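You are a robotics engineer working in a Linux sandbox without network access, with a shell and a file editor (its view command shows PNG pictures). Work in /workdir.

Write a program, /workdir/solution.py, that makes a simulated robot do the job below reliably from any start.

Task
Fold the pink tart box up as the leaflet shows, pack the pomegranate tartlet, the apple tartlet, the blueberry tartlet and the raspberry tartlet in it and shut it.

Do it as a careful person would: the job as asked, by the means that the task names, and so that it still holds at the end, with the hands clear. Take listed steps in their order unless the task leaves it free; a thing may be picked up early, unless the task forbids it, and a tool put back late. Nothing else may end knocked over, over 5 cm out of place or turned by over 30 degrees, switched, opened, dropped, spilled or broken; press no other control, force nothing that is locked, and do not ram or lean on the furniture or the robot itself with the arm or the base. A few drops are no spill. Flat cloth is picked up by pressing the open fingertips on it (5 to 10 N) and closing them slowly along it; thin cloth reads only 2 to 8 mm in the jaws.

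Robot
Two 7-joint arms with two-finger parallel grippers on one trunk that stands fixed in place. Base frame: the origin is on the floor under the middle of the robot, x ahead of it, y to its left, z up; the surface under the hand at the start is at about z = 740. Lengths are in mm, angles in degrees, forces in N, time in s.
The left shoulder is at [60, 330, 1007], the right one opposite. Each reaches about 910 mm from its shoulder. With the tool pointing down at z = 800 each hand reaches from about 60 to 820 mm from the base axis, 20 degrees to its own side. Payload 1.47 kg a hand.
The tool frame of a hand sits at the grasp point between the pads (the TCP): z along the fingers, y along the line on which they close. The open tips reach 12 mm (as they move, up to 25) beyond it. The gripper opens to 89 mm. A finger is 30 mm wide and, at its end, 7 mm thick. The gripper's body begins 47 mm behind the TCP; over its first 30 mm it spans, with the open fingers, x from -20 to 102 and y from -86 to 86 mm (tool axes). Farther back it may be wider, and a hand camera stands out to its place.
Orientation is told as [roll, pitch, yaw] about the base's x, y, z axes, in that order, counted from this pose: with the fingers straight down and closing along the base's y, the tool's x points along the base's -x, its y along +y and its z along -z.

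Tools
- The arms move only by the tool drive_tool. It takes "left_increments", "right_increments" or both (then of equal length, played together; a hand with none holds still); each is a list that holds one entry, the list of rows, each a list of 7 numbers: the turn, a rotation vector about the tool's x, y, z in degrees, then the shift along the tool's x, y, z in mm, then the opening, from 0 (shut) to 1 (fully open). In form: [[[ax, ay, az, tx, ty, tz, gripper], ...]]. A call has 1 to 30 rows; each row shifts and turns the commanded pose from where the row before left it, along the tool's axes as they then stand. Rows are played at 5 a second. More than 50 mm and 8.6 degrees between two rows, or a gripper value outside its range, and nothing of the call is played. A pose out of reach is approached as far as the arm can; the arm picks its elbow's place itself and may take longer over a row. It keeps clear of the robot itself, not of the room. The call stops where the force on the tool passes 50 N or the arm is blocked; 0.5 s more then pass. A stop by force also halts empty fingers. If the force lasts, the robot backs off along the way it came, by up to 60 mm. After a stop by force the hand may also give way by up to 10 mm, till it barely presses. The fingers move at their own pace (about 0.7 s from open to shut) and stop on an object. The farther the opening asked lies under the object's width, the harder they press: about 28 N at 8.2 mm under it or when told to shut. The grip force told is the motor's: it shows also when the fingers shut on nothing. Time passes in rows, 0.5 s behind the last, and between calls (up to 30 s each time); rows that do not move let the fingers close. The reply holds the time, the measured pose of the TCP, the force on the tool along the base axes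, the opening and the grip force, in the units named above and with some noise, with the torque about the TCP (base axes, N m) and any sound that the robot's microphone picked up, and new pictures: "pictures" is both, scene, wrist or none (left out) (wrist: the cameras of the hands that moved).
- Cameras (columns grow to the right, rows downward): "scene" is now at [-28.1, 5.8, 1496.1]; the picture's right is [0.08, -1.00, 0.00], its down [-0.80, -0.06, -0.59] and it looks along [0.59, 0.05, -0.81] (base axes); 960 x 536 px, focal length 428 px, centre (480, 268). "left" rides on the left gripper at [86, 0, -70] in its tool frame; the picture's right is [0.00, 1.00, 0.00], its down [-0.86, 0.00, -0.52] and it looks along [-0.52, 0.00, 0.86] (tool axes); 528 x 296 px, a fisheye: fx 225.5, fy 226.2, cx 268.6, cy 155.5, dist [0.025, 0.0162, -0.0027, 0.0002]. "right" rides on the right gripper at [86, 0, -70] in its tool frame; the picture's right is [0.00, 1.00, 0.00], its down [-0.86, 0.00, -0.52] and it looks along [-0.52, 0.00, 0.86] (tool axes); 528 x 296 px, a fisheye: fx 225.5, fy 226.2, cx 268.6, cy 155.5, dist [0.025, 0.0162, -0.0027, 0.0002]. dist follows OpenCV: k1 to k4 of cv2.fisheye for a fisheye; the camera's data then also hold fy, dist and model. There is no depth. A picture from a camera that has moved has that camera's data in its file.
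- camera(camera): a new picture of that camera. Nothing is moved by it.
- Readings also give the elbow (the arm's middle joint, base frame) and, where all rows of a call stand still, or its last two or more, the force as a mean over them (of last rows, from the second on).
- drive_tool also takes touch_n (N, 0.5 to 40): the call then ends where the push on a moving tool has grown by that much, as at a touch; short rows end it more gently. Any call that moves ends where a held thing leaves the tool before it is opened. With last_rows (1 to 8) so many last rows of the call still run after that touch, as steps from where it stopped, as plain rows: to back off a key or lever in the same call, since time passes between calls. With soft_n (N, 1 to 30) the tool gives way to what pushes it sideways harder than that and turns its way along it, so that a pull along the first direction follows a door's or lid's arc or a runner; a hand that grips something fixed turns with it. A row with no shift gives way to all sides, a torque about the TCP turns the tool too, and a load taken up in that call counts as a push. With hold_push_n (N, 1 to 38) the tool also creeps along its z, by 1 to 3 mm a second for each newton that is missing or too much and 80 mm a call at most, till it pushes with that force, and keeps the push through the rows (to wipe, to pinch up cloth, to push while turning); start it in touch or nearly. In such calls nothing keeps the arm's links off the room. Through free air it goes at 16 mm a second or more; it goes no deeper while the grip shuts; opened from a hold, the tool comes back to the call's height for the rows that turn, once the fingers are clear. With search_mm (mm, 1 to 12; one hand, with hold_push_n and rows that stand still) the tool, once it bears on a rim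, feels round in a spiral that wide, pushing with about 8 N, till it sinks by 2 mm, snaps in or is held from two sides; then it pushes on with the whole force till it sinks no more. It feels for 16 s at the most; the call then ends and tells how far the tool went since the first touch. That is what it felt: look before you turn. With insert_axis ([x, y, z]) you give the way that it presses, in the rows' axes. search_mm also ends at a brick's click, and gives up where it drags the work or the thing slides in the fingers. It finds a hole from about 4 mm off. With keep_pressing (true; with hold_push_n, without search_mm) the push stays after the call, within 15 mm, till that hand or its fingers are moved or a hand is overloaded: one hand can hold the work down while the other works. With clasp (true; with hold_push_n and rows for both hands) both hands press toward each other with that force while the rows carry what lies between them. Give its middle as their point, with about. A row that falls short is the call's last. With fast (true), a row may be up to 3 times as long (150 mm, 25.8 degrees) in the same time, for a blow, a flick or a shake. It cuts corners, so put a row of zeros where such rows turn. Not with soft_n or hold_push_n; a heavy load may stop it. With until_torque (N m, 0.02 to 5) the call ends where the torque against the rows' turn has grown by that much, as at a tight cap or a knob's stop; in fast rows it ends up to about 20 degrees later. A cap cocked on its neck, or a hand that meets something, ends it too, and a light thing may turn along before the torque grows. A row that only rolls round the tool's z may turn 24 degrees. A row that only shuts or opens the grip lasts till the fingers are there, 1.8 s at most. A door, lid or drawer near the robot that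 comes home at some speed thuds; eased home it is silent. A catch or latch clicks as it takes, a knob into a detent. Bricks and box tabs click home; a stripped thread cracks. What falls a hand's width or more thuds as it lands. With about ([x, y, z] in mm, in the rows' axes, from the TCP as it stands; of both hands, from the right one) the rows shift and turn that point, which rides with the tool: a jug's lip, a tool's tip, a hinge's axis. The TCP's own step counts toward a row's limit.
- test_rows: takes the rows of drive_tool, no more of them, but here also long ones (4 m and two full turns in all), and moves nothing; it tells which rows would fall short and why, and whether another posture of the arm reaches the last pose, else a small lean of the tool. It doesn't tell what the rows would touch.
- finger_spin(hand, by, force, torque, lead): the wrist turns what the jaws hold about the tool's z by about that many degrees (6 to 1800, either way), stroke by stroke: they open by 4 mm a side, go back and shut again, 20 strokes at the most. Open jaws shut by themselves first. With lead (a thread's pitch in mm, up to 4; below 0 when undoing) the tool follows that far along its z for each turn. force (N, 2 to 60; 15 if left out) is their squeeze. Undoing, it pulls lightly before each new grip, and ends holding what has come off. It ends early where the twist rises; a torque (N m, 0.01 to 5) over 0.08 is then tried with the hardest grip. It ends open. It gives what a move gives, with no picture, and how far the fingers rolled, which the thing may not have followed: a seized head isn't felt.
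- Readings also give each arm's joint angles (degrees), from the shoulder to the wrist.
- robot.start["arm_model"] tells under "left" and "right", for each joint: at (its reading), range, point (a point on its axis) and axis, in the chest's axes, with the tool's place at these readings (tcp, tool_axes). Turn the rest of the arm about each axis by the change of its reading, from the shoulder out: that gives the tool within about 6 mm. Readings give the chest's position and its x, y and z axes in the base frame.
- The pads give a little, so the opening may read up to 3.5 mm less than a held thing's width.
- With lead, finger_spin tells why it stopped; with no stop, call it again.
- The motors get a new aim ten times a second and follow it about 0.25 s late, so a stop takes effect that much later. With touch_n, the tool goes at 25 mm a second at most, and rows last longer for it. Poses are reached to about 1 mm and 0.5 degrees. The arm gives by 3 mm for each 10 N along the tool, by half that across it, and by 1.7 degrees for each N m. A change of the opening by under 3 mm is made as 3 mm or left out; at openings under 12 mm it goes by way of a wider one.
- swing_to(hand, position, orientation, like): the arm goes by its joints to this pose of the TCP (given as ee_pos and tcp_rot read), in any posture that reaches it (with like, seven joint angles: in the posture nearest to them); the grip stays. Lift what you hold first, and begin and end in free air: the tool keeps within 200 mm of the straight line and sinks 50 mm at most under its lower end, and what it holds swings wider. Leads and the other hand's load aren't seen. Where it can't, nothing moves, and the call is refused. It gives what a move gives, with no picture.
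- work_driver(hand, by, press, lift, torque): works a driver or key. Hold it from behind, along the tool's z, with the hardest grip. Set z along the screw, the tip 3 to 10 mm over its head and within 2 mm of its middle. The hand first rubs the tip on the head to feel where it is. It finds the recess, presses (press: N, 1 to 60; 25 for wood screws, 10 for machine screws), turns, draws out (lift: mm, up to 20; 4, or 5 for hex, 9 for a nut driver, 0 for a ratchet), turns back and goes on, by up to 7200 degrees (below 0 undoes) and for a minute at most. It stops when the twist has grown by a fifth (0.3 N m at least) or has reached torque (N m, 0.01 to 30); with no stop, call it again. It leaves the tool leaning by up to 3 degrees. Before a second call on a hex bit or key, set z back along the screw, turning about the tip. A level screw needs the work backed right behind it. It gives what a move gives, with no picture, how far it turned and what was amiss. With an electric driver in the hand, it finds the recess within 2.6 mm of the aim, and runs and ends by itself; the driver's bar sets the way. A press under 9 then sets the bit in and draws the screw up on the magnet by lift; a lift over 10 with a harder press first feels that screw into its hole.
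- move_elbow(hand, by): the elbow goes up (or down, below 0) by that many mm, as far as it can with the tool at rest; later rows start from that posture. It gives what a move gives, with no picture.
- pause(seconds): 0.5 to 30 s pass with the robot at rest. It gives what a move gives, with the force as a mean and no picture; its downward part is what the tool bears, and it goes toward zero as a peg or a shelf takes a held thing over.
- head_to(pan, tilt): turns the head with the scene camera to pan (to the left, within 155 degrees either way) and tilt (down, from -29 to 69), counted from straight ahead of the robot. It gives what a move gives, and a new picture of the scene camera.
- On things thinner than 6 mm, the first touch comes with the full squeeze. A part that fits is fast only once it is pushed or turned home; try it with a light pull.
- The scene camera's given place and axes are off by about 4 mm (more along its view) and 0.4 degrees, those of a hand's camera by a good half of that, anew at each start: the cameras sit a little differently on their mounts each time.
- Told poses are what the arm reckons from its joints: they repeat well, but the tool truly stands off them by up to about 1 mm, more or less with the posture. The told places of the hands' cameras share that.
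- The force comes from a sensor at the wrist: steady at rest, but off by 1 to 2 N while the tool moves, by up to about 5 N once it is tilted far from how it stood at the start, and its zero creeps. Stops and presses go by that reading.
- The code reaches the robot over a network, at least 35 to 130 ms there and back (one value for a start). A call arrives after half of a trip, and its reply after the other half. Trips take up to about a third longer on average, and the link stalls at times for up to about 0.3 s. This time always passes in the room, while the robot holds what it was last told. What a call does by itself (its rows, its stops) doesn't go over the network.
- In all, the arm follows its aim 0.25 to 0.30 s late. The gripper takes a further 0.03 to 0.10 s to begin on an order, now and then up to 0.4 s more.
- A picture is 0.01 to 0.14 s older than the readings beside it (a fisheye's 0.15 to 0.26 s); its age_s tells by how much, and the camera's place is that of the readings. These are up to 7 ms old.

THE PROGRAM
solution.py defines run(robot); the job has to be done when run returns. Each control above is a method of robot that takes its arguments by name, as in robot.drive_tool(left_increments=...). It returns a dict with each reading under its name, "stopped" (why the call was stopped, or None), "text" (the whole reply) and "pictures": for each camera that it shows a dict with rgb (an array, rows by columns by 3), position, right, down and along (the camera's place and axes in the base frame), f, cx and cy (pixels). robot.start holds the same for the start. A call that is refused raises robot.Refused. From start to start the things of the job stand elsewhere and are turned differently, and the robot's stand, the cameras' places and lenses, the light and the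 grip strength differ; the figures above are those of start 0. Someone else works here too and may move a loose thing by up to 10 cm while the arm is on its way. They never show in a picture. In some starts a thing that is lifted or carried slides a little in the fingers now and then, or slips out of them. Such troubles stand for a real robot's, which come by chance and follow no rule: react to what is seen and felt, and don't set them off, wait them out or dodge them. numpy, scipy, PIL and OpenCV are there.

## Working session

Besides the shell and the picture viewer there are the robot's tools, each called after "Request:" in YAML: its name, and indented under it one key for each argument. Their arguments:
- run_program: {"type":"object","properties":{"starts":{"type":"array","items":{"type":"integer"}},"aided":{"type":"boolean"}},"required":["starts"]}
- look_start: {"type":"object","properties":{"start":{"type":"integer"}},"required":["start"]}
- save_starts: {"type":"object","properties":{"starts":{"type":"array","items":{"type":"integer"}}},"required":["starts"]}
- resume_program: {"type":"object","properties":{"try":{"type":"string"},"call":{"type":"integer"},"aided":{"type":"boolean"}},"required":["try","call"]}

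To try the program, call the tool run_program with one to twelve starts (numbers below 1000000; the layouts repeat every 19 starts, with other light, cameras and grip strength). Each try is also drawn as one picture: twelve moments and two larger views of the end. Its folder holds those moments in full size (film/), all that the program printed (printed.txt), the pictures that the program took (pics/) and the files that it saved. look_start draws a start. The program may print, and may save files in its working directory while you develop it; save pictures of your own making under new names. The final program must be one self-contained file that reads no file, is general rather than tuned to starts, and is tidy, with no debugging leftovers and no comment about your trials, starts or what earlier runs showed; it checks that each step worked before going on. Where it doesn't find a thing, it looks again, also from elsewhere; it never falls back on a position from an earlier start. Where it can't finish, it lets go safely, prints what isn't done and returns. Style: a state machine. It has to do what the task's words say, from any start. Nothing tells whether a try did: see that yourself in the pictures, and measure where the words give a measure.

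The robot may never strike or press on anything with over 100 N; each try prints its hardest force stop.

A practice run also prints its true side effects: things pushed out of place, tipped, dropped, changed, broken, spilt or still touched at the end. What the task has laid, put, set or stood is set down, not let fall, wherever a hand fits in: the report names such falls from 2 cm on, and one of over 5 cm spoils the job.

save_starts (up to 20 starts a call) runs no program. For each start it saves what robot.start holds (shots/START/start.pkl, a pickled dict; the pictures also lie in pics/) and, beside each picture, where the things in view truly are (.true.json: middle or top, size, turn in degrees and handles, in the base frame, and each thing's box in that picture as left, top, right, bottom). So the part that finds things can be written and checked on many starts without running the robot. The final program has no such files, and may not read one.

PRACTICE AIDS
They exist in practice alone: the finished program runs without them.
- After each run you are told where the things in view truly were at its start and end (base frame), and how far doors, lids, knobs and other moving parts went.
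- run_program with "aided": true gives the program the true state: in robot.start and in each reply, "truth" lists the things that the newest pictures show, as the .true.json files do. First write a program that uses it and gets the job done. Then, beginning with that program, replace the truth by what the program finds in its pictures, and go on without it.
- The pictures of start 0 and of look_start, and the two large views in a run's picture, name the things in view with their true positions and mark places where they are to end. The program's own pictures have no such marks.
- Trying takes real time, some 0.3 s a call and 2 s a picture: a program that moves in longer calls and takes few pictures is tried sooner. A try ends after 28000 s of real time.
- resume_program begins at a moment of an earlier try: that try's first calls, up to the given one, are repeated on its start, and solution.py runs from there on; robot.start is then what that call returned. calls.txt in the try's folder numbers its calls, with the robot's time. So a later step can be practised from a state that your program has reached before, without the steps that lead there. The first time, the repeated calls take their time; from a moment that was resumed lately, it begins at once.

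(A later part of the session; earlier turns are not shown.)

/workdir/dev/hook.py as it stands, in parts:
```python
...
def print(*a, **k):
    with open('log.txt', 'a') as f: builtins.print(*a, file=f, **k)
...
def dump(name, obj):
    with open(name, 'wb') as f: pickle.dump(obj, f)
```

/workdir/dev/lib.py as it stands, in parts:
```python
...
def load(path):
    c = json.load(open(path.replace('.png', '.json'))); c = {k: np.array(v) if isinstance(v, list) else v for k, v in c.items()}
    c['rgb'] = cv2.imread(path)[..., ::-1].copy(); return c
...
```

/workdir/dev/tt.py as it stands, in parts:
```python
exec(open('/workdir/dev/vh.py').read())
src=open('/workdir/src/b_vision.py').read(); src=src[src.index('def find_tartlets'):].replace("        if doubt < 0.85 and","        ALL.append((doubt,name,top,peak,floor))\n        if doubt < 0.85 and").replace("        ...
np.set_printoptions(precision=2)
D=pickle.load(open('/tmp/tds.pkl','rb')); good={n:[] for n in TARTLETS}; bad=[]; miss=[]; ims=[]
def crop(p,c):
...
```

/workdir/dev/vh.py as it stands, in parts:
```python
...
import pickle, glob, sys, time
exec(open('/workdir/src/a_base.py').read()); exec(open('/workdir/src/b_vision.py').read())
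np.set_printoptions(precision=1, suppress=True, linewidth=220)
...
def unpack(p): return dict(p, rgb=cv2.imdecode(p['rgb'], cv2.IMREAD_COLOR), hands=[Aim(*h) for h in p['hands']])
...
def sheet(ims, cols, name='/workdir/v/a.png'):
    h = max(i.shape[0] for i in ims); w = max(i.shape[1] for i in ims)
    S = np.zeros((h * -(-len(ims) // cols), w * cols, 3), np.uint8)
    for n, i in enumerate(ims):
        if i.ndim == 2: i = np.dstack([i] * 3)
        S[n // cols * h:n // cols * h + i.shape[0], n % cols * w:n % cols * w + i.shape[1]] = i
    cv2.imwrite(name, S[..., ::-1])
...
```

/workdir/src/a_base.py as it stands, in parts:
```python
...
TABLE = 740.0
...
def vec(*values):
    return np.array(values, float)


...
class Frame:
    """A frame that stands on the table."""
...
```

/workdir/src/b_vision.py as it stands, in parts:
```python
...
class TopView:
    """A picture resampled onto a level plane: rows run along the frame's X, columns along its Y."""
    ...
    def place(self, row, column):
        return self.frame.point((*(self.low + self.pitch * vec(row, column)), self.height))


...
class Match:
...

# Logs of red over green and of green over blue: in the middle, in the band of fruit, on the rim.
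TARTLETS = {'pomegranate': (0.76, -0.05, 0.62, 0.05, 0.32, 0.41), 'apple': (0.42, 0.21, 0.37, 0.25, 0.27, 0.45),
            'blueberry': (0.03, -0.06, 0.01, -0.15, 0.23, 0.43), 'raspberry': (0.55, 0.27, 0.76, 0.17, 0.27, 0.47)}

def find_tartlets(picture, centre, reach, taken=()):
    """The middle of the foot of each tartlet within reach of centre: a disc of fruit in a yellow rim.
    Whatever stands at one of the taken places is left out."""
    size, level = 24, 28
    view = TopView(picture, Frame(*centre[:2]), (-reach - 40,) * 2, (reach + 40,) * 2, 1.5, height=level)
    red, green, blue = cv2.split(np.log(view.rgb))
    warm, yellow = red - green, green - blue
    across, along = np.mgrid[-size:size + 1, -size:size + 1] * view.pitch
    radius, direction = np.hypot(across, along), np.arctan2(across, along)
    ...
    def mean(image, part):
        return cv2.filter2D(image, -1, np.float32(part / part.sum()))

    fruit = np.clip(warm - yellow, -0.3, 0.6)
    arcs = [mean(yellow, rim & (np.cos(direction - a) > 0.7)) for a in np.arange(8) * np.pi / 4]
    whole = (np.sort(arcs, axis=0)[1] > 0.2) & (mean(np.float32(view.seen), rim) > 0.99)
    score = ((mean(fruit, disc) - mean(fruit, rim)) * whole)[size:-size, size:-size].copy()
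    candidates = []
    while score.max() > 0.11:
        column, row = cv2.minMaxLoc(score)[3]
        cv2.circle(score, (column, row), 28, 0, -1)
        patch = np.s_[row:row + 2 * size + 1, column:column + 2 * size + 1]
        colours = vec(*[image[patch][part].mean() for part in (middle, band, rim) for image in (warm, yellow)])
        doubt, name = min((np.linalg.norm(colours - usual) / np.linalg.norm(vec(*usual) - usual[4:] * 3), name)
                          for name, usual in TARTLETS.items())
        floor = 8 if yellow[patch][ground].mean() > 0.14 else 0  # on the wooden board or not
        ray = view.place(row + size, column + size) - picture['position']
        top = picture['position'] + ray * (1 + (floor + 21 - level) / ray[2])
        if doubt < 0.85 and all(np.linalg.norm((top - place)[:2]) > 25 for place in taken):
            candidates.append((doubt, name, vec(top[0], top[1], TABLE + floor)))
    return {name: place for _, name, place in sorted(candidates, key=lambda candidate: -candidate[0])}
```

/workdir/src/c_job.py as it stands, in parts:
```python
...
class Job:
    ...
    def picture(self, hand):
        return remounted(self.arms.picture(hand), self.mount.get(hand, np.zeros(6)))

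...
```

```bash
cd /workdir && sed -n 351,702p src/c_job.py
```

```text
        arms, box, start = self.arms, self.box, min(self.lid_angle() - 16, 30)
        self.check = (RIGHT, -100, {'back': 60, 'lid': 40})
        backing = [box.aim((0, y, z), tool(38)) for y, z in ((-120, 90), (-112, 38), (-99, 38), (-99, 38))]
        arms.move(RIGHT, backing)
        arms.move(LEFT, [box.aim((0, 360, 250), tool(-30))])
        arms.raise_elbow(LEFT)
        pusher = lambda angle: tool(-np.interp(angle, (100, 155), (45, 32)))
        arms.move(LEFT, [under_lid(box, start - 5, 265)] + [under_lid(box, a, 205) for a in np.linspace(start, 97, 15)])
        arms.move(LEFT, [on_lid(box, pusher(angle), 89, angle, 79) for angle in (*range(105, 156, 7), *[154] * 8)]
                  + [claw(box, 25, opening) for opening in (0, 15, 30, 45, 60, 75, OPEN, OPEN, OPEN)])
        arms.move(RIGHT, [box.aim((0, -135, 45), tool(38)), box.aim((0, -130, 125), tool(38))]
                  + [on_hanging_flap(box, 25, angle) for angle in (40, 55, 70, 80, 90, 100, 110, 116, 116, 116)], step=25)
        descent = ((22, 114), (19, 112), (16, 110), (16, 110), (13.5, 108), (11.5, 106), (11.5, 106))
        arms.move_together({LEFT: [claw(box, gap) for gap, _ in descent],
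                            RIGHT: [on_hanging_flap(box, gap, angle) for gap, angle in descent]})
        arms.move(RIGHT, [box.aim((0, -105, 66), tool(38)), box.aim((0, -105, 100), tool(38)),
                          box.aim((0, -62, 98), tool(28))], step=15)
        gaps = (10, 8, 6, 4, 2, 1, 0, 0)
        arms.move_together({LEFT: [claw(box, gap + 3) for gap in gaps],
                            RIGHT: [on_lid(box, tool(28), 90, 180 - gap, 152) for gap in gaps]})
        arms.wait(5)
        for hand in (LEFT, RIGHT):
            arms.lift(hand, 80)
        return self.check_lid

    def check_lid(self):
        """The head's slanting view shows a lid that stands only a little ajar."""
        self.finish()
        self.measure(self.arms.picture('scene'), {'back': 88, 'lid': 92, 'flap': 88})
        return self.finish if self.lid_angle() > 173 else self.shut_lid

    def finish(self):
        for hand in (LEFT, RIGHT):
            self.park(hand)

    # ------------------------------------------------------------ parts of the folding steps

    def first_below(self, sides, part, angle):
        return next((side for side in sides if self.folds[named(side, part)] < angle), None)

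    def lid_angle(self):
        return self.folds['back'] + self.folds['lid']

    def again(self, task):
        """How often this has been tried before, counting to three."""
        self.tries[task] += 1
        return min(self.tries[task] - 1, 3)

    def work_place(self, from_edge):
        near_edge, right_edge = self.corner
        return Frame(min(max(430, near_edge + 135), self.board[0] - 205), right_edge + from_edge)

    def drag_to_edge(self, slack=7):
        """Drags the box with open fingertips unless it lies well enough; tells whether it did."""
        arms, box, goal = self.arms, self.box, self.work_place(108)
        off = box.origin - goal.origin
        if abs(off[0]) < slack + 3 and abs(off[1]) < slack and abs(box.yaw) < 0.4 * slack:
            return False
        self.let_go()
        self.stand_by(RIGHT)
        arms.move(LEFT, [box.aim((0, 50, 75), tool(), OPEN)] * 3)
        arms.press(LEFT, box.aim((0, 50, 4), tool(), OPEN), 12)
        height = arms.aim[LEFT].position[2]
        for share in (1 / 3, 2 / 3, 1):
            self.box = Frame(*(box.origin - share * off)[:2], (1 - share) * box.yaw)
            aim = self.box.aim((0, 50, 3), tool(), OPEN)
            aim.position[2] = height
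            arms.move(LEFT, [aim, aim], step=12, hold_push_n=12, keep_pressing=True)
            height = arms.aim[LEFT].position[2]
        arms.lift(LEFT, 75)
        return True

    def fold_ear(self, hand, part):
        """Folds the next ear at this hand's end of the box; tells whether there was one to fold."""
        side = self.first_below((NEAR, FAR), part, 76)
        if not side:
            return False
        box, end, again = self.box, END[hand], self.again(named(side, part))
        way = [box.aim((side * 124, end * 70, z), leaning(hand, side)) for z in (80, 14, 14)]
        angles = (*range(-20, 141, 20), *[160 + 2 * again] * (10 + 15 * again), 130, 100, 75, 55)
        way += [on_ear(box, hand, side, angle) for angle in angles]
        with self.checked(hand, end * 170, {named(side, part): 87, named(side, 'side'): 88}):
            self.arms.move(hand, way + [box.aim((side * 45, end * 120, 80), leaning(hand, side))], step=30)
        return True

    def hold_base(self, hand, y):
        """One hand bears down on the base; the other stands by and looks where the box has come to lie."""
        for _ in range(3):
            if self.holder == hand and np.linalg.norm(self.box.local(self.arms.tip(hand)) - (0, y, 3)) < 16:
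                return
            self.let_go()
            self.stand_by(OTHER[hand])
            self.look(hand, END[hand] * 60, height=280)
            self.arms.move(hand, [self.box.aim((0, y, 75), leaning(hand))])
            self.holder = hand
            self.arms.press(hand, self.box.aim((0, y, 3), leaning(hand)), 27)
            self.look(OTHER[hand], END[hand] * -170)
        raise Mishap('the box does not stay under the hand')

    def close_on_front(self):
        jaws = lambda z, opening: self.box.aim((0, FRONT_WALL, z), tool(), opening)
        self.arms.move(RIGHT, [jaws(85, AJAR), jaws(85, AJAR), jaws(20, AJAR)] + [jaws(20, 2)] * 4)
        if not 7 < self.arms.opening(RIGHT) < 14:
            raise Mishap('the front wall is not in the jaws')

    def grip_front(self):
        """Takes the front wall in the right hand and puts the box square and well onto the table."""
        if self.arms.gripping:
            return
        self.let_go()
        self.close_on_front()
        self.holder = self.arms.gripping = RIGHT
        self.box = self.work_place(155)
        self.arms.move(RIGHT, [self.box.aim((0, FRONT_WALL, 20), tool(), 2)] * 2, step=20)

    def reach_under(self, x, y, axes, run_up=40):
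        """Tips the box so that the lid leaves the table, and slips the left fingers under it."""
        self.grip_front()
        arms, box = self.arms, self.box
        arms.move(LEFT, [box.aim((x, y + run_up, 120), axes)])
        arms.raise_elbow(LEFT)
        arms.move(LEFT, [box.aim((x, y + run_up, 7), axes)])
        arms.move(RIGHT, [box.pitched(angle).aim((0, FRONT_WALL, 20), tool(), 2) for angle in (3, 6, 8, 8, 8)])
        arms.move(LEFT, [box.aim((x, y, 7), axes)], step=20)
        arms.move(RIGHT, [box.pitched(angle).aim((0, FRONT_WALL, 19), tool(), 2) for angle in (5, 2, 0, 0)])

    def pin_lid(self, x):
        """Presses the lid onto the table, which bends up whatever lies on the left fingers."""
        self.let_go(stand_by=False)
        self.arms.move(RIGHT, [self.box.aim((x, 203, z), tool(28)) for z in (80, 30)])
        self.arms.move(RIGHT, [self.box.aim((x, 203, 10), tool(28))], step=10)
        self.holder = RIGHT
        self.arms.press(RIGHT, self.box.aim((x, 203, 4), tool(28)), 28)

    def swing_lid_up(self, reach, radius, angle):
        with self.checked(LEFT, 300, {'back': 32, 'lid': 4}, height=390):
            self.reach_under(0, reach, tool(-35), run_up=375 - reach)
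            angles = (*np.linspace(10, angle, 19), *[angle] * 12, *np.linspace(angle - 7, 25, 10))
            self.arms.move(LEFT, [under_lid(self.box, a, radius) for a in angles]
                           + [self.box.aim((0, y, z), tool(-20)) for y, z in ((365, 120), (350, 280))])

    # ------------------------------------------------------------ parts of the packing step

    @staticmethod
    def around(place, z, axes, opening):
        """The pads round a tartlet at place, with their middle z above the table."""
        return Aim(vec(place[0], place[1], TABLE + z) - 10 * axes[:, 2], axes, opening)

    def clearance(self, place, heading):
        """How far the open fingers round place keep from the box's walls and the other tartlets."""
        corners = np.array([(x, y, 0) for x in (-15, 15) for y in (-40, 40)] + [(0, -40, 0), (0, 40, 0)])
        corners = place + corners @ turn('z', heading).T
        from_walls = np.abs(np.abs(self.box.local(corners)[:, :2]) / (0.866, 0.883)).max(axis=1) - 100
        gaps = [(from_walls * (-1 if self.inside_box(place) else 1)).min() - 4]
        return min(gaps + [np.linalg.norm((corners - other)[:, :2], axis=1).min() - 27 for other in self.tartlets.values()])

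    def grasp_axes(self, hand, place, lean):
        """Leaning outward from the shoulder, as far as that leaves room for the fingers."""
        headings = range(-75, 76, 5)
        return tool(0, lean, max(headings, key=lambda a: min(self.clearance(place, a), 8) - abs(a - bearing(hand, place)) / 30))

    def slot_axes(self, slot, lean):
        """The jaws open along a diagonal, between the neighbours."""
        return self.box.axes @ tool(0, lean, 45 * np.sign(slot[0] * slot[1]))

    def plan_carry(self, place, slots):
        """The least lean, and the hand and slot for it, with which the whole way is within reach."""
        entry = self.box.point((self.ENTRY[0][0], 35, 0))
        for lean in range(10, 31, 2):
            for slot in slots:
                for hand in (RIGHT, LEFT):
                    way = [(place, self.grasp_axes(hand, place, lean)), (entry, tool(0, lean, bearing(hand, entry))),
                           (self.box.point((*slot, 0)), self.slot_axes(slot, lean))]
                    wrists = [wrist(self.around(spot, 60, axes, 0)) for spot, axes in way]
                    if np.linalg.norm(np.subtract(wrists, SHOULDER[hand]), axis=1).max() < 690:
                        return lean, hand, slot
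        raise Mishap('a tartlet is out of reach')

    def pick(self, name, place, hand, lean):
        """Takes a tartlet with a light grip, unless the looks on the way down show that it has been moved."""
        arms = self.arms
        self.park(OTHER[hand])
        self.rise(hand, 220)
        for z in (225, 95):
            axes = self.grasp_axes(hand, place, lean)
            arms.move(hand, [self.around(place, z, axes, 78)] * 3)
            before, place = place, self.locate(hand, name, place)
            if np.linalg.norm((place - before)[:2]) > 15:
                self.tartlets[name] = place
                return False
        arms.move(hand, [self.around(place, 70, axes, 68)] * 2)
        if arms.move(hand, [self.around(place, place[2] - TABLE + 20, axes, 68)], step=5, touch_n=4):
            raise Mishap(f'the fingers met something beside the {name} tartlet')
        arms.set_opening(hand, 60)
        arms.set_opening(hand, 46.5, rows=4)
        arms.gripping = hand
        arms.move(hand, [self.around(place, 67, axes, 46.5)] * 2, step=12)
        if arms.squeeze(hand) < 0.5:
            raise Mishap(f'the {name} tartlet is not in the jaws')
        return True

    def set_into_box(self, hand, lean, slot):
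        """Low along the far side of the box, clear of the raised lid, then over the wall and down to a touch."""
        arms, box = self.arms, self.box
        over = lambda z, opening=46.5: self.around(box.point((*slot, 0)), z, self.slot_axes(slot, lean), opening)
        if not self.inside_box(arms.tip(hand)):
            way = [(box.point((x, 35, 0)), z) for x, z in self.ENTRY]
            axes = tool(0, lean, bearing(hand, way[0][0]))
            arms.move(hand, [self.around(spot, z, axes, 46.5) for spot, z in way] + [over(80)], step=20)
        arms.move(hand, [over(67), over(67), over(34)], step=20)
        arms.move(hand, [over(19)], step=3, touch_n=2.5)
        arms.gripping = None
        arms.set_opening(hand, 62)
        arms.move(hand, [over(45, 62), over(130, 62)] + [over(150, 78)] * 3, step=25)

    def inside_box(self, place):
        return np.abs(self.box.local(place)[:2]).max() < 70

    # ------------------------------------------------------------ free moves

    def rise(self, hand, height):
        missing = TABLE + height - self.arms.tip(hand)[2]
        if missing > 5:
            self.arms.lift(hand, missing)

    def park(self, hand):
        aim = Frame(0, 0).aim(self.PARKED[hand][0], tool())
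        if np.linalg.norm(self.arms.aim[hand].position - aim.position) > 20:
            self.rise(hand, 220)
            self.arms.move(hand, [aim])

    def free_hand_for(self, place):
        """Chooses the hand that reaches a place well, raises it and parks the other."""
        left, right = (np.linalg.norm((place - SHOULDER[hand])[:2]) for hand in (LEFT, RIGHT))
        hand = RIGHT if right < max(700, left) else LEFT
        self.park(OTHER[hand])
        self.rise(hand, 220)
        return hand

    def stand_by(self, hand):
        """Out of the other hand's way, at its own end of the box."""
        y = 260 * END[hand]
        if self.box.local(self.arms.tip(hand))[1] / y < 0.8:
            self.rise(hand, 75)
            self.arms.move(hand, [self.box.aim((20, y, 170), tool())])

    def let_go(self, stand_by=True):
        hand, self.holder = self.holder, None
        if not hand:
            return
        if self.arms.gripping == hand:
            self.arms.gripping = None
            self.arms.set_opening(hand, AJAR)
        self.arms.lift(hand, 75)
        if stand_by:
            self.stand_by(hand)

    def clear_hands(self):
        """Sets down what is carried; the working hand draws back first, the holding hand after it."""
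        arms = self.arms
        if arms.gripping and not self.holder:
            hand, arms.gripping = arms.gripping, None
            if arms.squeeze(hand) > 0.5:
                position, axes, opening = arms.aim[hand]
                arms.move(hand, [Aim(vec(*position[:2], TABLE + 26), axes, opening)], step=4, touch_n=2.5)
            arms.set_opening(hand, 62)
        for hand in (LEFT, RIGHT):
            arms.sync(hand)
            if hand != self.holder and arms.tip(hand)[2] < TABLE + 150:
                if 2 < arms.opening(hand) < 55:
                    arms.set_opening(hand, min(arms.opening(hand) + 35, 62), rows=5)
                position, axes, opening = arms.aim[hand]
                arms.move(hand, [Aim(position - 55 * axes[:, 2], axes, opening)], step=20)
                self.rise(hand, 110)
        self.let_go()

    def recover(self):
        """After a mishap: hands clear, then a look at what has become of the box."""
        hand, y, expected = self.check or (RIGHT, -60, {})
        for attempt in range(4):
            try:
                self.clear_hands()
                if self.box:
                    self.park(OTHER[hand])
                    self.rise(hand, 250)
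                    self.look(hand, y * (1, 0.6, 1.2, 0.3)[attempt], expected, height=360)
                return True
            except Mishap as mishap:
                print(f'recovering: {mishap}')
        return False

    def give_up(self, state):
        with contextlib.suppress(Mishap):
            self.clear_hands()
            self.finish()
        print(f'Not done: stopped at "{state.__name__.replace("_", " ")}"; packed: {", ".join(self.packed) or "nothing"}.')

    # ------------------------------------------------------------ looking

    def picture(self, hand):
        return remounted(self.arms.picture(hand), self.mount.get(hand, np.zeros(6)))

    def view_from(self, hand, eye, heading=0.0):
        """A picture straight down from eye, or from as near to the robot as the arm allows."""
        axes = tool(0, 15, heading)
        self.arms.move(hand, [Aim(vec(max(eye[0], 440), *eye[1:]) - axes @ CAMERA, axes, 0.0)] * 3)
        self.arms.raise_elbow(hand)
        return self.picture(hand)

    def look(self, hand, y, expected=None, height=260, x=20):
        """Measures the box from above y. Expected holds the folds that may have changed, with a guess."""
        self.measure(self.view_from(hand, self.box.point((x, y, height))), expected or {})
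        self.check = None

    @contextlib.contextmanager
    def checked(self, hand, y, expected, height=260):
        """Follows a step with a look. If the step breaks off, recover takes that look instead."""
        self.check = (hand, y, expected)
        yield
        self.look(hand, y, expected, height)

    def measure(self, picture, expected):
        picture = dict(picture, tartlets=list(self.tartlets.values()))
        box, folds, mismatch = find_box(picture, self.box, self.folds, expected)
        if mismatch > 0.12:
            raise Mishap('the box does not look as expected')
        self.box, self.folds = box, folds

    def search_tartlets(self, names):
        """Looks over the board, then beside it and over the box, till all of these are found."""
        places = [self.board + (0, y, 0) for y in (0, -150, 150)]
        places += [self.box.origin + (x, y, 0) for x, y in ((130, 0), (0, -30), (170, 160), (170, -120))]
        for place in places:
            picture = self.view_from(self.free_hand_for(place), vec(*place[:2], TABLE + 340))
            self.note_tartlets(picture, place, 200)
            if all(name in self.tartlets for name in names):
                return
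        raise Mishap('a tartlet is nowhere to be seen')

    def note_tartlets(self, picture, centre, reach):
        found = find_tartlets(picture, centre, reach, [self.tartlets[name] for name in self.packed])
        self.tartlets.update({name: place for name, place in found.items() if name not in self.packed})

    def locate(self, hand, name, around):
        self.note_tartlets(self.picture(hand), around, 130)
        if name not in self.tartlets:
            raise Mishap(f'the {name} tartlet is not where it was')
        return self.tartlets.pop(name)


def run(robot):
    Job(robot).run()
```

```bash
cd /workdir && cat > dev/tc.py <<'EOF'
exec(open('/workdir/dev/vh.py').read())
src=open('/workdir/src/b_vision.py').read(); src=src[src.index('def find_tartlets'):]
src=src.replace("        if doubt < 0.85 and","        light=np.log(view.rgb.sum(axis=2))[patch]; ALL.append((colours,vec(light[middle].mean()-light[rim].mean(),light[band].mean()-light[rim].mean(), light[disc].std(), warm[patch][disc].std()),top,peak))\n        if doubt < 0.85 and").replace("        cv2.circle(score","        peak=score.max()\n        cv2.circle(score"); exec(src)
D=pickle.load(open('/tmp/tds.pkl','rb')); R=[]
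for k in D:
    p=unpack(k['picture']); ALL=[]; find_tartlets(p,k['centre'],k['reach'])
    for c,l,top,peak in ALL:
        near=[m for m,t in k['truth'].items() if np.linalg.norm((top-t['centre'])[:2])<12]
        ray=top-p['position']; d=np.linalg.norm(ray)
        R.append((near[0] if near else None,c,l,peak,d,np.degrees(np.arcsin(-ray[2]/d)),k['run'],k['call']))
pickle.dump(R,open('/tmp/tc.pkl','wb')); print(len(R))
np.set_printoptions(precision=2)
for n in [*TARTLETS,None]:
    F=np.array([np.r_[r[1],r[2],r[3]] for r in R if r[0]==n])
    if len(F): print(n,len(F)); print(' mean',F.mean(0)); print(' sd  ',F.std(0)); print(' min ',F.min(0)); print(' max ',F.max(0))
EOF
time python dev/tc.py
```

```text
506
pomegranate 123
 mean [ 0.74 -0.05  0.61  0.05  0.31  0.44 -0.48 -0.41  0.24  0.18  0.6 ]
 sd   [0.13 0.04 0.09 0.04 0.02 0.04 0.09 0.08 0.06 0.05 0.05]
 min  [ 0.46 -0.18  0.47 -0.03  0.25  0.32 -0.75 -0.6   0.11  0.08  0.44]
 max  [ 1.19  0.05  0.87  0.17  0.4   0.54 -0.18 -0.2   0.44  0.32  0.71]
apple 131
 mean [ 0.43  0.2   0.38  0.25  0.28  0.47 -0.03  0.01  0.27  0.17  0.3 ]
 sd   [0.04 0.03 0.05 0.03 0.02 0.04 0.09 0.07 0.06 0.06 0.05]
 min  [ 0.34  0.14  0.29  0.17  0.23  0.35 -0.31 -0.21  0.17  0.08  0.15]
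 max  [0.56 0.3  0.5  0.33 0.37 0.57 0.22 0.21 0.46 0.29 0.4 ]
blueberry 131
 mean [ 0.04 -0.06  0.02 -0.16  0.24  0.46 -0.57 -0.44  0.25  0.05  0.35]
 sd   [0.02 0.06 0.03 0.04 0.02 0.03 0.12 0.08 0.04 0.01 0.04]
 min  [-0.01 -0.22 -0.04 -0.26  0.2   0.4  -0.8  -0.61  0.18  0.04  0.24]
 max  [ 0.11  0.08  0.09 -0.04  0.29  0.55 -0.26 -0.15  0.35  0.07  0.44]
raspberry 121
 mean [ 0.53  0.28  0.76  0.17  0.28  0.49 -0.44 -0.42  0.3   0.35  0.49]
 sd   [0.08 0.05 0.08 0.06 0.02 0.03 0.08 0.07 0.04 0.05 0.06]
 min  [ 0.38  0.17  0.54  0.05  0.22  0.38 -0.61 -0.59  0.21  0.29  0.24]
 max  [ 0.79  0.41  1.06  0.36  0.35  0.56 -0.27 -0.15  0.39  0.5   0.6 ]
real	0m25.268s
user	0m23.701s
sys	0m0.447s
```

```bash
cd /workdir && cat > dev/tc2.py <<'EOF'
import pickle, numpy as np
np.set_printoptions(precision=2,suppress=True,linewidth=200)
R=[r for r in pickle.load(open('/tmp/tc.pkl','rb')) if r[0]]
N=['pomegranate','apple','blueberry','raspberry']; y=np.array([N.index(r[0]) for r in R])
A=np.array([np.r_[r[1],r[2]] for r in R])
def test(name,F):
    M=np.array([F[y==i].mean(0) for i in range(4)]); sd=(F-M[y]).std(0)
    for lab,s in (('unit',np.ones_like(sd)*sd.mean()),('scaled',sd)):
        D=np.linalg.norm((F[:,None]-M)/s,axis=2); own=D[np.arange(len(y)),y]; D2=D.copy(); D2[np.arange(len(y)),y]=99
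        m=D2.min(1)-own; o=np.argsort(m)[:3]
        print(name,lab,'wrong',(m<0).sum(),'margin',np.percentile(m,[0,1,5,50]),'own',np.percentile(own,[50,99,100]),[(N[y[i]][0],N[D2[i].argmin()][0],R[i][6][4:],R[i][7],round(R[i][4]),round(R[i][5])) for i in o])
    print(M,sd)
test('6',A[:,:6])
test('4+light',A[:,[0,1,2,3,7]])
test('4+light+std',A[:,[0,1,2,3,7,9]])
test('6+light+std',A[:,[0,1,2,3,4,5,7,9]])
test('yellow+light+std+warm',np.c_[A[:,1],A[:,2],A[:,7],A[:,9]])
test('x',np.c_[A[:,1],A[:,2],A[:,7],A[:,9],A[:,0]-A[:,2]])
EOF
python dev/tc2.py
```

```text
6 unit wrong 5 margin [-1.47  0.44  3.23  7.6 ] own [ 1.84  7.57 11.18] [('p', 'a', 'start140', 21, 336, 66), ('r', 'a', 'start144', 366, 342, 67), ('r', 'p', 'start144', 349, 341, 67)]
6 scaled wrong 4 margin [-1.13  0.24  2.99  6.02] own [1.95 6.46 8.35] [('r', 'a', 'start144', 366, 342, 67), ('r', 'a', 'start144', 332, 342, 67), ('r', 'a', 'start144', 349, 341, 67)]
[[ 0.74 -0.05  0.61  0.05  0.31  0.44]
 [ 0.43  0.2   0.38  0.25  0.28  0.47]
 [ 0.04 -0.06  0.02 -0.16  0.24  0.46]
 [ 0.53  0.28  0.76  0.17  0.28  0.49]] [0.08 0.05 0.06 0.04 0.02 0.04]
4+light unit wrong 2 margin [-1.14  1.42  3.23  6.78] own [1.7  6.29 9.04] [('r', 'a', 'start144', 366, 342, 67), ('r', 'a', 'start144', 349, 341, 67), ('r', 'p', 'start144', 332, 342, 67)]
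4+light scaled wrong 3 margin [-1.63  1.42  4.1   7.59] own [1.72 5.8  7.83] [('r', 'a', 'start144', 366, 342, 67), ('r', 'a', 'start144', 349, 341, 67), ('r', 'a', 'start144', 332, 342, 67)]
[[ 0.74 -0.05  0.61  0.05 -0.41]
 [ 0.43  0.2   0.38  0.25  0.01]
 [ 0.04 -0.06  0.02 -0.16 -0.44]
 [ 0.53  0.28  0.76  0.17 -0.42]] [0.08 0.05 0.06 0.04 0.08]
4+light+std unit wrong 1 margin [-0.61  1.65  3.94  7.46] own [1.91 6.64 9.63] [('r', 'a', 'start144', 366, 342, 67), ('p', 'a', 'start145', 21, 341, 67), ('r', 'p', 'start144', 349, 341, 67)]
4+light+std scaled wrong 1 margin [-0.47  1.84  4.41  8.22] own [1.92 6.02 8.17] [('r', 'a', 'start144', 366, 342, 67), ('r', 'a', 'start144', 349, 341, 67), ('r', 'a', 'start144', 332, 342, 67)]
[[ 0.74 -0.05  0.61  0.05 -0.41  0.18]
 [ 0.43  0.2   0.38  0.25  0.01  0.17]
 [ 0.04 -0.06  0.02 -0.16 -0.44  0.05]
 [ 0.53  0.28  0.76  0.17 -0.42  0.35]] [0.08 0.05 0.06 0.04 0.08 0.04]
6+light+std unit wrong 1 margin [-0.77  1.87  4.56  8.42] own [ 2.29  7.9  11.17] [('r', 'a', 'start144', 366, 342, 67), ('r', 'p', 'start144', 349, 341, 67), ('r', 'p', 'start144', 332, 342, 67)]
6+light+std scaled wrong 1 margin [-0.68  1.52  4.36  8.05] own [2.32 6.91 8.93] [('r', 'a', 'start144', 366, 342, 67), ('r', 'a', 'start144', 349, 341, 67), ('r', 'a', 'start144', 332, 342, 67)]
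[[ 0.74 -0.05  0.61  0.05  0.31  0.44 -0.41  0.18]
 [ 0.43  0.2   0.38  0.25  0.28  0.47  0.01  0.17]
 [ 0.04 -0.06  0.02 -0.16  0.24  0.46 -0.44  0.05]
 [ 0.53  0.28  0.76  0.17  0.28  0.49 -0.42  0.35]] [0.08 0.05 0.06 0.04 0.02 0.04 0.08 0.04]
yellow+light+std+warm unit wrong 2 margin [-1.47  1.4   3.21  6.61] own [1.6  5.12 6.28] [('r', 'a', 'start144', 366, 342, 67), ('r', 'a', 'start144', 349, 341, 67), ('r', 'a', 'start144', 332, 342, 67)]
yellow+light+std+warm scaled wrong 1 margin [-0.57  2.02  4.12  7.32] own [1.66 4.83 6.01] [('r', 'a', 'start144', 366, 342, 67), ('r', 'a', 'start144', 349, 341, 67), ('r', 'a', 'start144', 332, 342, 67)]
[[-0.05  0.61 -0.41  0.18]
 [ 0.2   0.38  0.01  0.17]
 [-0.06  0.02 -0.44  0.05]
 [ 0.28  0.76 -0.42  0.35]] [0.05 0.06 0.08 0.04]
x unit wrong 4 margin [-3.82  0.79  4.21  8.22] own [1.75 6.15 8.87] [('r', 'a', 'start144', 366, 342, 67), ('r', 'a', 'start144', 349, 341, 67), ('r', 'p', 'start144', 332, 342, 67)]
x scaled wrong 4 margin [-3.07  1.52  4.51  7.87] own [1.77 6.03 8.33] [('r', 'a', 'start144', 366, 342, 67), ('r', 'a', 'start144', 349, 341, 67), ('r', 'a', 'start144', 332, 342, 67)]
[[-0.05  0.61 -0.41  0.18  0.13]
 [ 0.2   0.38  0.01  0.17  0.05]
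 [-0.06  0.02 -0.44  0.05  0.02]
 [ 0.28  0.76 -0.42  0.35 -0.23]] [0.05 0.06 0.08 0.04 0.06]
```

```bash
cd /workdir && cat > dev/tc3.py <<'EOF'
exec(open('/workdir/dev/vh.py').read())
D=pickle.load(open('/tmp/tds.pkl','rb')); ims=[]
for k in D:
    if (k['run'][4:],k['call']) in (('start144',366),('start144',349),('start140',21),('start145',21)):
        p=unpack(k['picture']); ims.append(cv2.resize(np.ascontiguousarray(p['rgb']),None,fx=1.8,fy=1.8)); print(k['run'],k['call'],{n:np.round(t['centre']).tolist() for n,t in k['truth'].items()})
sheet(ims,2)
EOF
python dev/tc3.py
```

```text
033_start140 21 {'pomegranate': [598.0, -9.0, 761.0], 'apple': [592.0, -101.0, 761.0], 'blueberry': [587.0, -193.0, 761.0], 'raspberry': [581.0, -284.0, 761.0]}
033_start144 349 {'pomegranate': [407.0, -61.0, 756.0], 'apple': [407.0, -129.0, 756.0], 'blueberry': [687.0, 80.0, 761.0], 'raspberry': [692.0, -12.0, 761.0]}
033_start144 366 {'pomegranate': [407.0, -61.0, 756.0], 'apple': [407.0, -129.0, 756.0], 'blueberry': [687.0, 80.0, 761.0], 'raspberry': [692.0, -12.0, 761.0]}
033_start145 21 {'pomegranate': [599.0, 0.0, 761.0], 'apple': [598.0, -92.0, 761.0], 'blueberry': [596.0, -184.0, 761.0], 'raspberry': [595.0, -276.0, 761.0]}
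```

View /workdir/v/a.png

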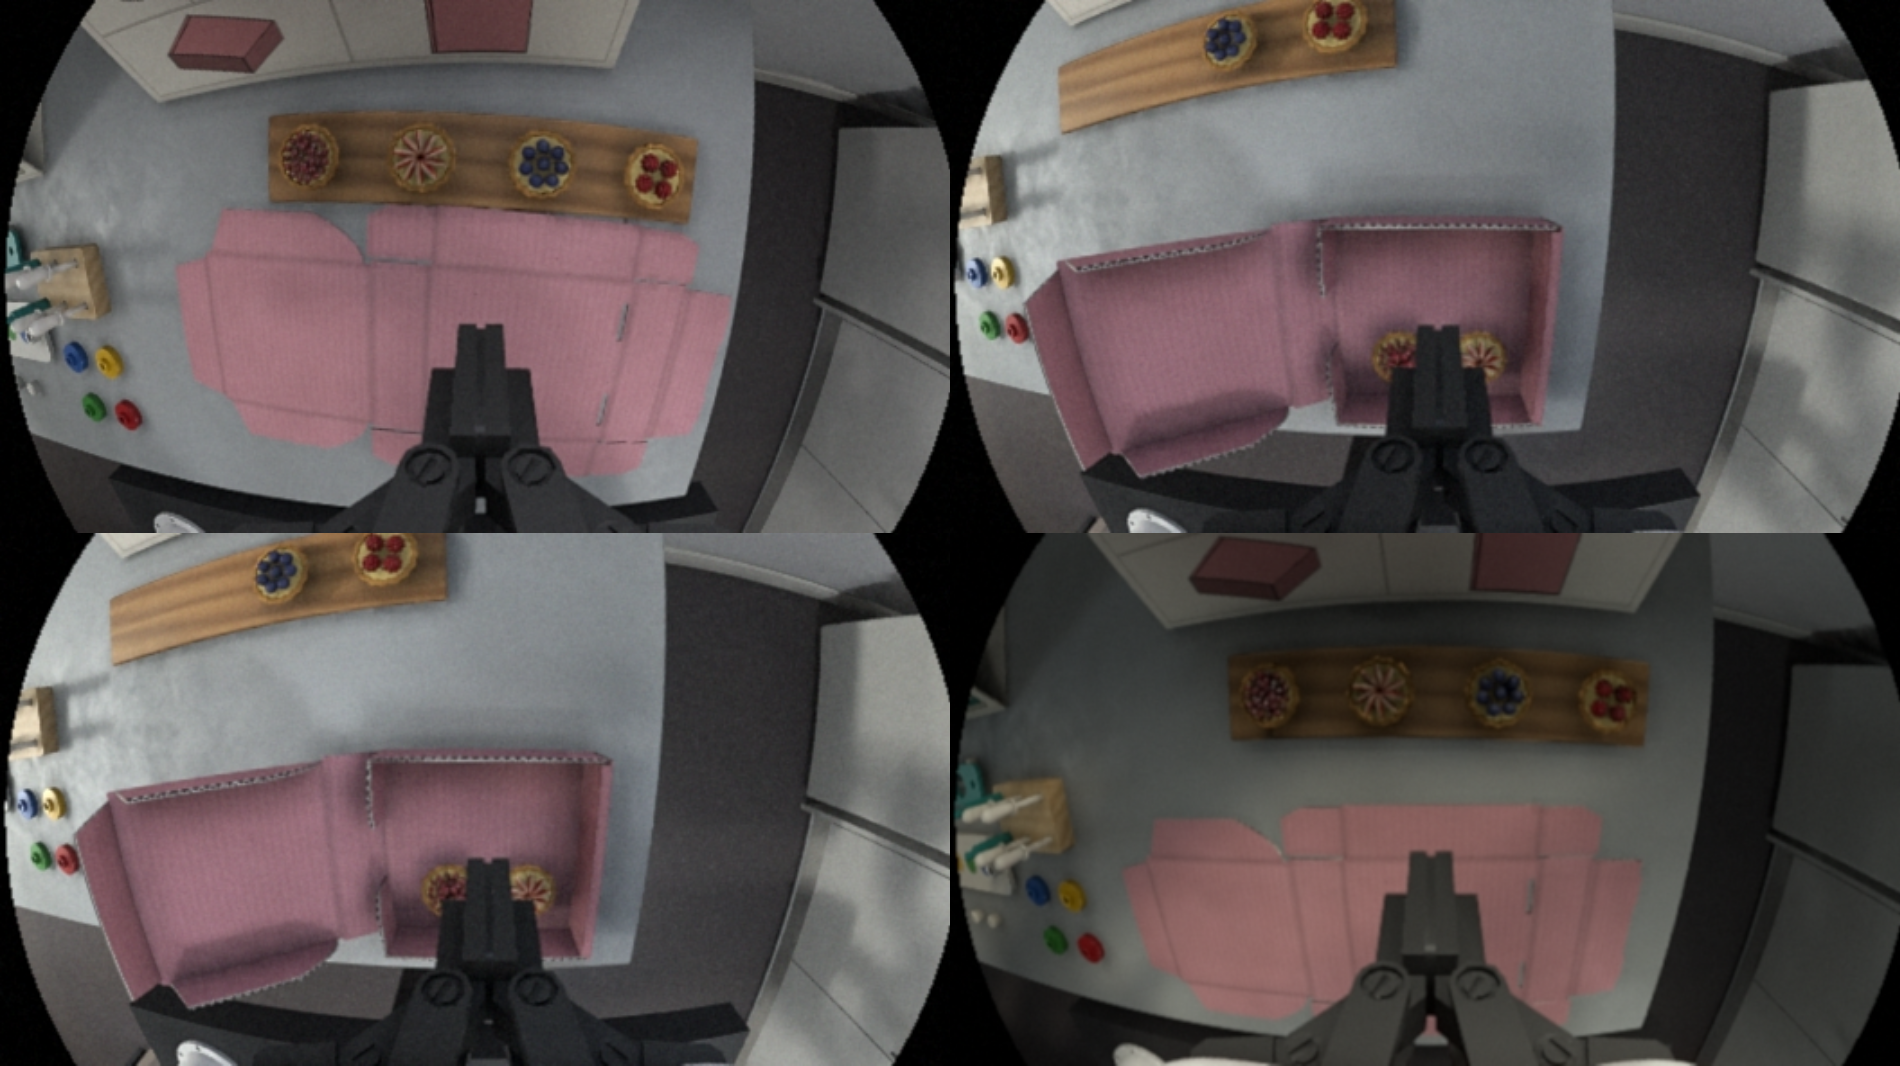

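```bash
cd /workdir && cat dev/ed.py && python - <<'EOF'
import re
s=open('src/b_vision.py').read()
i=s.index('# Logs of red over green')
s=s[:i]+'''# In logs: red over green and green over blue, in the middle and in the band of fruit round it;
# the band's light over the rim's; the spread of red over green in the fruit.
TARTLETS = {'pomegranate': (0.74, -0.05, 0.61, 0.05, -0.41, 0.18), 'apple': (0.43, 0.2, 0.38, 0.25, 0.01, 0.17),
            'blueberry': (0.04, -0.06, 0.02, -0.16, -0.44, 0.05), 'raspberry': (0.53, 0.28, 0.76, 0.17, -0.42, 0.35)}


def find_tartlets(picture, centre, reach, taken=()):
    """The middle of the foot of each tartlet within reach of centre: a disc of fruit in a yellow rim.
    Whatever stands at one of the taken places is left out."""
    size, level = 24, 28
    view = TopView(picture, Frame(*centre[:2]), (-reach - 40,) * 2, (reach + 40,) * 2, 1.5, height=level)
    red, green, blue = cv2.split(np.log(view.rgb))
    across, along = np.mgrid[-size:size + 1, -size:size + 1] * view.pitch
    radius, direction = np.hypot(across, along), np.arctan2(across, along)
    disc, middle, band, rim, ground = ((low <= radius) & (radius < high)
                                       for low, high in ((0, 17.5), (0, 8), (8, 16), (20, 25), (30, 36)))

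    def mean(image, part):
        return cv2.filter2D(image, -1, np.float32(part / part.sum()))

    fruit = np.clip(red - 2 * green + blue, -0.3, 0.6)
    arcs = [mean(green - blue, rim & (np.cos(direction - a) > 0.7)) for a in np.arange(8) * np.pi / 4]
    score = (mean(fruit, disc) - mean(fruit, rim)) * (np.sort(arcs, axis=0)[1] > 0.2)
    score, candidates = score[size:-size, size:-size].copy(), []
    while score.max() > 0.11:
        column, row = cv2.minMaxLoc(score)[3]
        cv2.circle(score, (column, row), 28, 0, -1)
        patch = np.s_[row:row + 2 * size + 1, column:column + 2 * size + 1]
        warm, yellow, light = (red - green)[patch], (green - blue)[patch], np.log(view.rgb[patch].sum(axis=2))
        looks = vec(*[image[part].mean() for part in (middle, band) for image in (warm, yellow)],
                    light[band].mean() - light[rim].mean(), warm[disc].std())
        doubt, name = min((np.linalg.norm(looks - usual), name) for name, usual in TARTLETS.items())
        floor = 8 if yellow[ground].mean() > 0.14 else 0  # on the wooden board or not
        ray = view.place(row + size, column + size) - picture['position']
        top = picture['position'] + ray * (1 + (floor + 21 - level) / ray[2])
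        known = any(np.linalg.norm((top - place)[:2]) < 25 for place in taken)
        if doubt < 0.7 and view.seen[patch][rim].mean() > 0.99 and not known:
            candidates.append((doubt, name, vec(top[0], top[1], TABLE + floor)))
    return {name: place for _, name, place in sorted(candidates, key=lambda candidate: -candidate[0])}
'''
open('src/b_vision.py','w').write(s)
t=open('dev/tt.py').read()
t=t.replace('''.replace("        if doubt < 0.85 and","        ALL.append((doubt,name,top,peak,floor))\\n        if doubt < 0.85 and")''','''.replace("        if doubt < 0.7 and","        if view.seen[patch][rim].mean() > 0.99: ALL.append((doubt,name,top,peak,floor))\\n        if doubt < 0.7 and")''')
open('dev/tt.py','w').write(t)
c=open('src/c_job.py').read()
c=c.replace("((130, 0), (0, -30), (170, 160), (170, -120))","((130, 0), (0, -140), (170, 160), (170, -120))")
open('src/c_job.py','w').write(c)
EOF
python dev/tt.py
```

```text
"""tiny editing helpers"""
class F:
    def __init__(s, p): s.p = '/workdir/' + p; s.s = open(s.p).read()
    def sub(s, a, b, n=1):
        assert s.s.count(a) == n, (s.s.count(a), a); s.s = s.s.replace(a, b); return s
    def between(s, a, b, new):
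        i = s.s.index(a); j = s.s.index(b, i); s.s = s.s[:i] + new + s.s[j:]; return s
    def save(s): open(s.p, 'w').write(s.s)
pomegranate 123 doubt [0.14 0.35 0.57] peak [0.44 0.5  0.6 ] err [1.06 2.33 3.55] floor wrong 0
apple 130 doubt [0.1  0.2  0.28] peak [0.15 0.21 0.29] err [1.08 2.57 4.29] floor wrong 0
blueberry 130 doubt [0.1  0.19 0.29] peak [0.24 0.27 0.35] err [1.22 2.58 4.01] floor wrong 0
raspberry 117 doubt [0.12 0.24 0.45] peak [0.32 0.43 0.5 ] err [1.15 2.8  5.78] floor wrong 0
2 [(np.float64(0.27), 0.07, 'apple', [], 'start142', 240), (np.float64(0.28), 0.07, 'apple', [], 'start141', 231)]
0 []
```

```bash
cd /workdir && cat dev/aid.py dev/hook.py dev/mk.sh dev/mock.sh && time dev/mock.sh 16 17 18 2>&1 | tail -20
```

```text
# ---- aided stand-ins: the truth overrides estimates that are far off; every look is dumped
LOOKS = []
OVERRIDE = False
def _state_logger(name):
    f = getattr(Job, name)
    def g(self):
        self.arms.job = self
        print(f'== {name} t{self.arms.reading["clock"]:.0f} #{CALLS[0]}')
        if hasattr(self.arms.robot, 'tag'): self.arms.robot.tag = name
        with open('states.pkl', 'ab') as sf: pickle.dump((name, CALLS[0], {k: ((*v.origin[:2], v.yaw) if k == 'box' and v else v) for k, v in vars(self).items() if k != 'arms'}, {h: tuple(a) for h, a in self.arms.aim.items()}, self.arms.clicks, self.arms.gripping), sf)
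        if name == STOP_AT: raise SystemExit
        return f(self)
    g.__name__ = name; setattr(Job, name, g)
STOP_AT = None
for _n in ('survey calibrate find_row place_blank start_sides set_sides fold_front_ears fold_back_ears square_sides bend_front roll_front lock_front '
           'raise_back lay_lid fold_flap fold_wings open_lid pack shut_lid check_lid finish recover').split(): _state_logger(_n)
def _save(**k):
    LOOKS.append(k)
    with open('looks.pkl', 'ab') as f: pickle.dump(k, f)
def _fresh(name): return name in TRUTH and TRUTH[name]['at'] == CALLS[0]
_measure = Job.measure
_find_box = find_box
LAST = [None]
def find_box(*a):
    LAST[0] = _find_box(*a); return LAST[0]
def _aided_measure(self, picture, expected):
    before = (self.box.origin[0], self.box.origin[1], self.box.yaw), dict(self.folds)
    tf = {v: TRUTH['pink tart box ' + k]['now'] for k, v in SHORT.items() if _fresh('pink tart box ' + k)}
    b = TRUTH.get('pink tart box') if _fresh('pink tart box') else None
    ok = cv2.imencode('.png', picture['rgb'])[1]
    _save(kind='box', call=CALLS[0], picture=dict(picture, rgb=ok, hands=[tuple(h) for h in picture['hands']]), before=before, expected=expected, things=list(self.tartlets.values()), folds=tf, box=b)
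    try: _measure(self, picture, expected)
    except Mishap as e:
        print('   MEASURE FAILED', e, LAST[0] and LAST[0].mismatch)
        if not (OVERRIDE and b): raise
    s = f'   box {self.box.origin[:2]} {self.box.yaw:.1f} m{LAST[0].mismatch * 100 if LAST[0] else 0:.0f}'
    if b:
        e = self.box.origin[:2] - b['centre'][:2]; ey = self.box.yaw - b['yaw']; s += f' err {e} {ey:.1f} tilt {b["tilt"]}'
        if OVERRIDE and (np.abs(e).max() > 4 or abs(ey) > 1.5) and len(self.mount) == 2: self.box = Frame(*b['centre'][:2], b['yaw']); s += ' OVERRIDE'
    for k in self.folds:
        t = tf.get(k)
        if k in expected or (t is not None and abs(t - self.folds[k]) > 6): s += f' {abbr(k)}={self.folds[k]:.0f}' + (f'/{t:.0f}' if t is not None else '')
        if OVERRIDE and k in expected and t is not None and abs(t - self.folds[k]) > 4: self.folds[k] = t; s += '!'
    print(s)
Job.measure = _aided_measure
_find_tartlets = find_tartlets
def find_tartlets(picture, centre, reach, taken=()):
    found = _find_tartlets(picture, centre, reach, taken); T = {n: TRUTH[n + ' tartlet'] for n in TARTLETS if _fresh(n + ' tartlet')}
    _save(kind='tartlets', call=CALLS[0], picture=dict(picture, rgb=cv2.imencode('.png', picture['rgb'])[1], hands=[tuple(h) for h in picture['hands']]), centre=centre, reach=reach, truth=T)
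    print('   tartlets', *[f"{n[0]}{p - (0, 0, TABLE)}" + (f"e{(p - T[n]['centre'])[:2]}" if n in T else '') for n, p in found.items()], 'missing', [n[0] for n in T if n not in found])
    if OVERRIDE:
        for n, t in T.items():
            if n not in found or np.abs((found[n] - t['centre'])[:2]).max() > 8: found[n] = vec(*t['centre'][:2], t['foot_top_z'][0])
    return found
_mount_error = mount_error
def mount_error(pictures, box):
    _save(kind='mount', pictures=[dict(p, rgb=cv2.imencode('.png', p['rgb'])[1], hands=[tuple(h) for h in p['hands']]) for p in pictures], before=(*box.origin[:2], box.yaw), box=TRUTH.get('pink tart box'))
    e = _mount_error(pictures, box); print('   mount', np.round(e, 2).tolist()); return e
_find_table = find_table
def find_table(picture, corner, reach):
    c = _find_table(picture, corner, reach); print('   corner', c); return c
_run = run
def run(robot):
    try: _run(robot)
    except SystemExit: pass
    print('END', {abbr(k): v for k, v in true_folds().items()})


# ======================= development hooks (not part of the final program)
import builtins, pickle, time
np.set_printoptions(precision=1, suppress=True, linewidth=220)
def print(*a, **k):
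    with open('log.txt', 'a') as f: builtins.print(*a, file=f, **k)
TRUTH = {}
CALLS = [0]
def _note(rep):
    t = rep.get('truth')
    if t:
        for x in (t['things'] if isinstance(t, dict) else t): TRUTH[x['name']] = dict(x, at=CALLS[0])
_STD = ('clock', 'left_', 'right_', 'chest', 'head', 'left joints', 'right joints', 'stops so')
_call = Arms.call
def _logged(self, control, **arguments):
    if not CALLS[0]: _note(self.robot.start)
    CALLS[0] += 1
    rep = _call(self, control, **arguments); _note(rep)
    hands = [h for h in (LEFT, RIGHT) if h + '_increments' in arguments or arguments.get('hand') == h]
    extra = [l[:170] for l in rep.get('text', '').split('\n') if control != 'camera' and l.strip() and not l.startswith(_STD)]
    B = getattr(getattr(self, 'job', None), 'box', None) or Frame(0, 0)
    s = ''
    rep_, rep = rep, self.reading
    for h in hands:
        m = self.measured(h)
        s += f" {h[0].upper()} {B.local(m.position + m.axes[:, 2] * tip_length(m.opening))} F{vec(*rep[h + '_ft_force']) @ B.axes} o{rep[h + '_opening']}/{rep[h + '_finger_force']}"
        s += f" e{rep[h + '_elbow'][2]:.0f}"
        if extra or control in ('swing_to', 'move_elbow'): s += f" j{np.round(rep[h + '_joint angles']).astype(int).tolist()}" + (f" by{arguments['by']:.0f}" if 'by' in arguments else '')
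    if control != 'camera': print(f"  #{CALLS[0]} t{rep['clock']:.0f} {control[:5]}{s}", *extra)
    return rep_
Arms.call = _logged
SHORT = {'left lid wing': 'near wing', 'right lid wing': 'far wing', 'lid': 'lid', 'lid flap': 'flap', 'back wall': 'back', 'front wall': 'front', 'wall top': 'top', 'inner wall': 'inner',
         'left side': 'near side', 'right side': 'far side', 'left back ear': 'near back ear', 'right back ear': 'far back ear', 'left front ear': 'near front ear', 'right front ear': 'far front ear'}
def true_folds(): return {v: TRUTH['pink tart box ' + k]['now'] for k, v in SHORT.items() if 'pink tart box ' + k in TRUTH}
def abbr(n): return ''.join(w[0] for w in n.split()).upper() if ' ' in n else n
def dump(name, obj):
    with open(name, 'wb') as f: pickle.dump(obj, f)
#!/bin/bash
# concatenates the given files into solution.py
cd /workdir; cat "$@" > solution.py; python3 -m py_compile solution.py
#!/bin/bash
cd /workdir; mkdir -p /tmp/mock; cat src/*.py dev/hook.py dev/aid.py dev/mockaid.py > /tmp/mock/solution.py
for l in ${@:-$(seq 0 18)}; do OMP_NUM_THREADS=1 python3 dev/mock.py $l > /tmp/mock/out 2>&1 || { tail -4 /tmp/mock/out; exit; }
sed 's/The box is folded, packed and shut.//' /tmp/mock/out | tr -d "'" | sed 's/start_sidesR: \[0.0, [0-9., ]*\]//' | cut -c1-240; done
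  File "/tmp/mock/solution.py", line 1376, in _s
    def _s(self, hand, lean, slot): _sib(self, hand, lean, slot); builtins.print(hand[0].upper() + str(lean), end=' '); PUT[TARTLETS[len(PUT)]] = self.box.point((*slot, 0))
                                                                                                                            ~~~~~~~~^^^^^^^^^^
KeyError: 0
real	0m3.149s
user	0m2.653s
sys	0m0.105s
```

```bash
cd /workdir && grep -n TARTLETS dev/mockaid.py dev/mock.py | cut -c1-200; sed -i 's/TARTLETS\[len(PUT)\]/list(TARTLETS)[len(PUT)]/' dev/mockaid.py; time dev/mock.sh 2>&1 | tail -20; grep -l "" runs/033*/log.txt | wc -l; grep -il "moved\|someone" runs/03*/*.txt | head
```

```text
dev/mockaid.py:12:def find_board(p, b): return np.mean([TRUTH[k + ' tartlet']['centre'] for k in TARTLETS], 0)
dev/mockaid.py:14:def find_tartlets(p, c, r, t=()): return {k: PUT.get(k, vec(*TRUTH[k + ' tartlet']['centre'][:2], 748)) for k in TARTLETS}
dev/mockaid.py:16:def _s(self, hand, lean, slot): _sib(self, hand, lean, slot); builtins.print(hand[0].upper() + str(lean), end=' '); PUT[TARTLETS[len(PUT)]] = self.box.point((*slot, 0))
L10 L10 R10 R10 0 ok 552 255 {} 
L10 L10 R10 R10 1 ok 550 242 {} 
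L10 R10 R10 R10 2 ok 555 245 {} 
R10 R10 R10 R10 3 ok 553 244 {} 
R10 L10 L10 L10 4 ok 559 245 {} 
R10 R10 R10 R10 5 ok 552 244 {, fold_wingsL: [0.0, 393.9, 174.48, 75.51]} 
R10 R10 R10 R10 6 ok 553 244 {} 
R10 R10 R10 R10 7 ok 552 250 {} 
L10 L10 R10 R10 8 ok 560 245 {} 
L10 R10 R10 R10 9 ok 556 245 {} 
L10 L10 L16 R14 10 ok 548 257 {} 
L10 L10 L10 R10 11 ok 550 247 {} 
R10 R10 R10 R10 12 ok 553 244 {} 
L10 R10 R10 R10 13 ok 554 245 {} 
R10 R10 R10 R10 14 ok 552 258 {} 
L10 L10 R10 R10 15 ok 547 259 {} 
L10 R10 R10 R10 16 ok 554 245 {} 
R10 R10 R10 R10 17 ok 553 260 {} 
L10 R10 R10 R10 18 ok 567 260 {} 
12
real	1m0.469s
user	0m57.784s
sys	0m1.112s
```

```bash
cd /workdir && dev/mk.sh src/*.py dev/hook.py dev/aid.py
```

```text
(no output)
```

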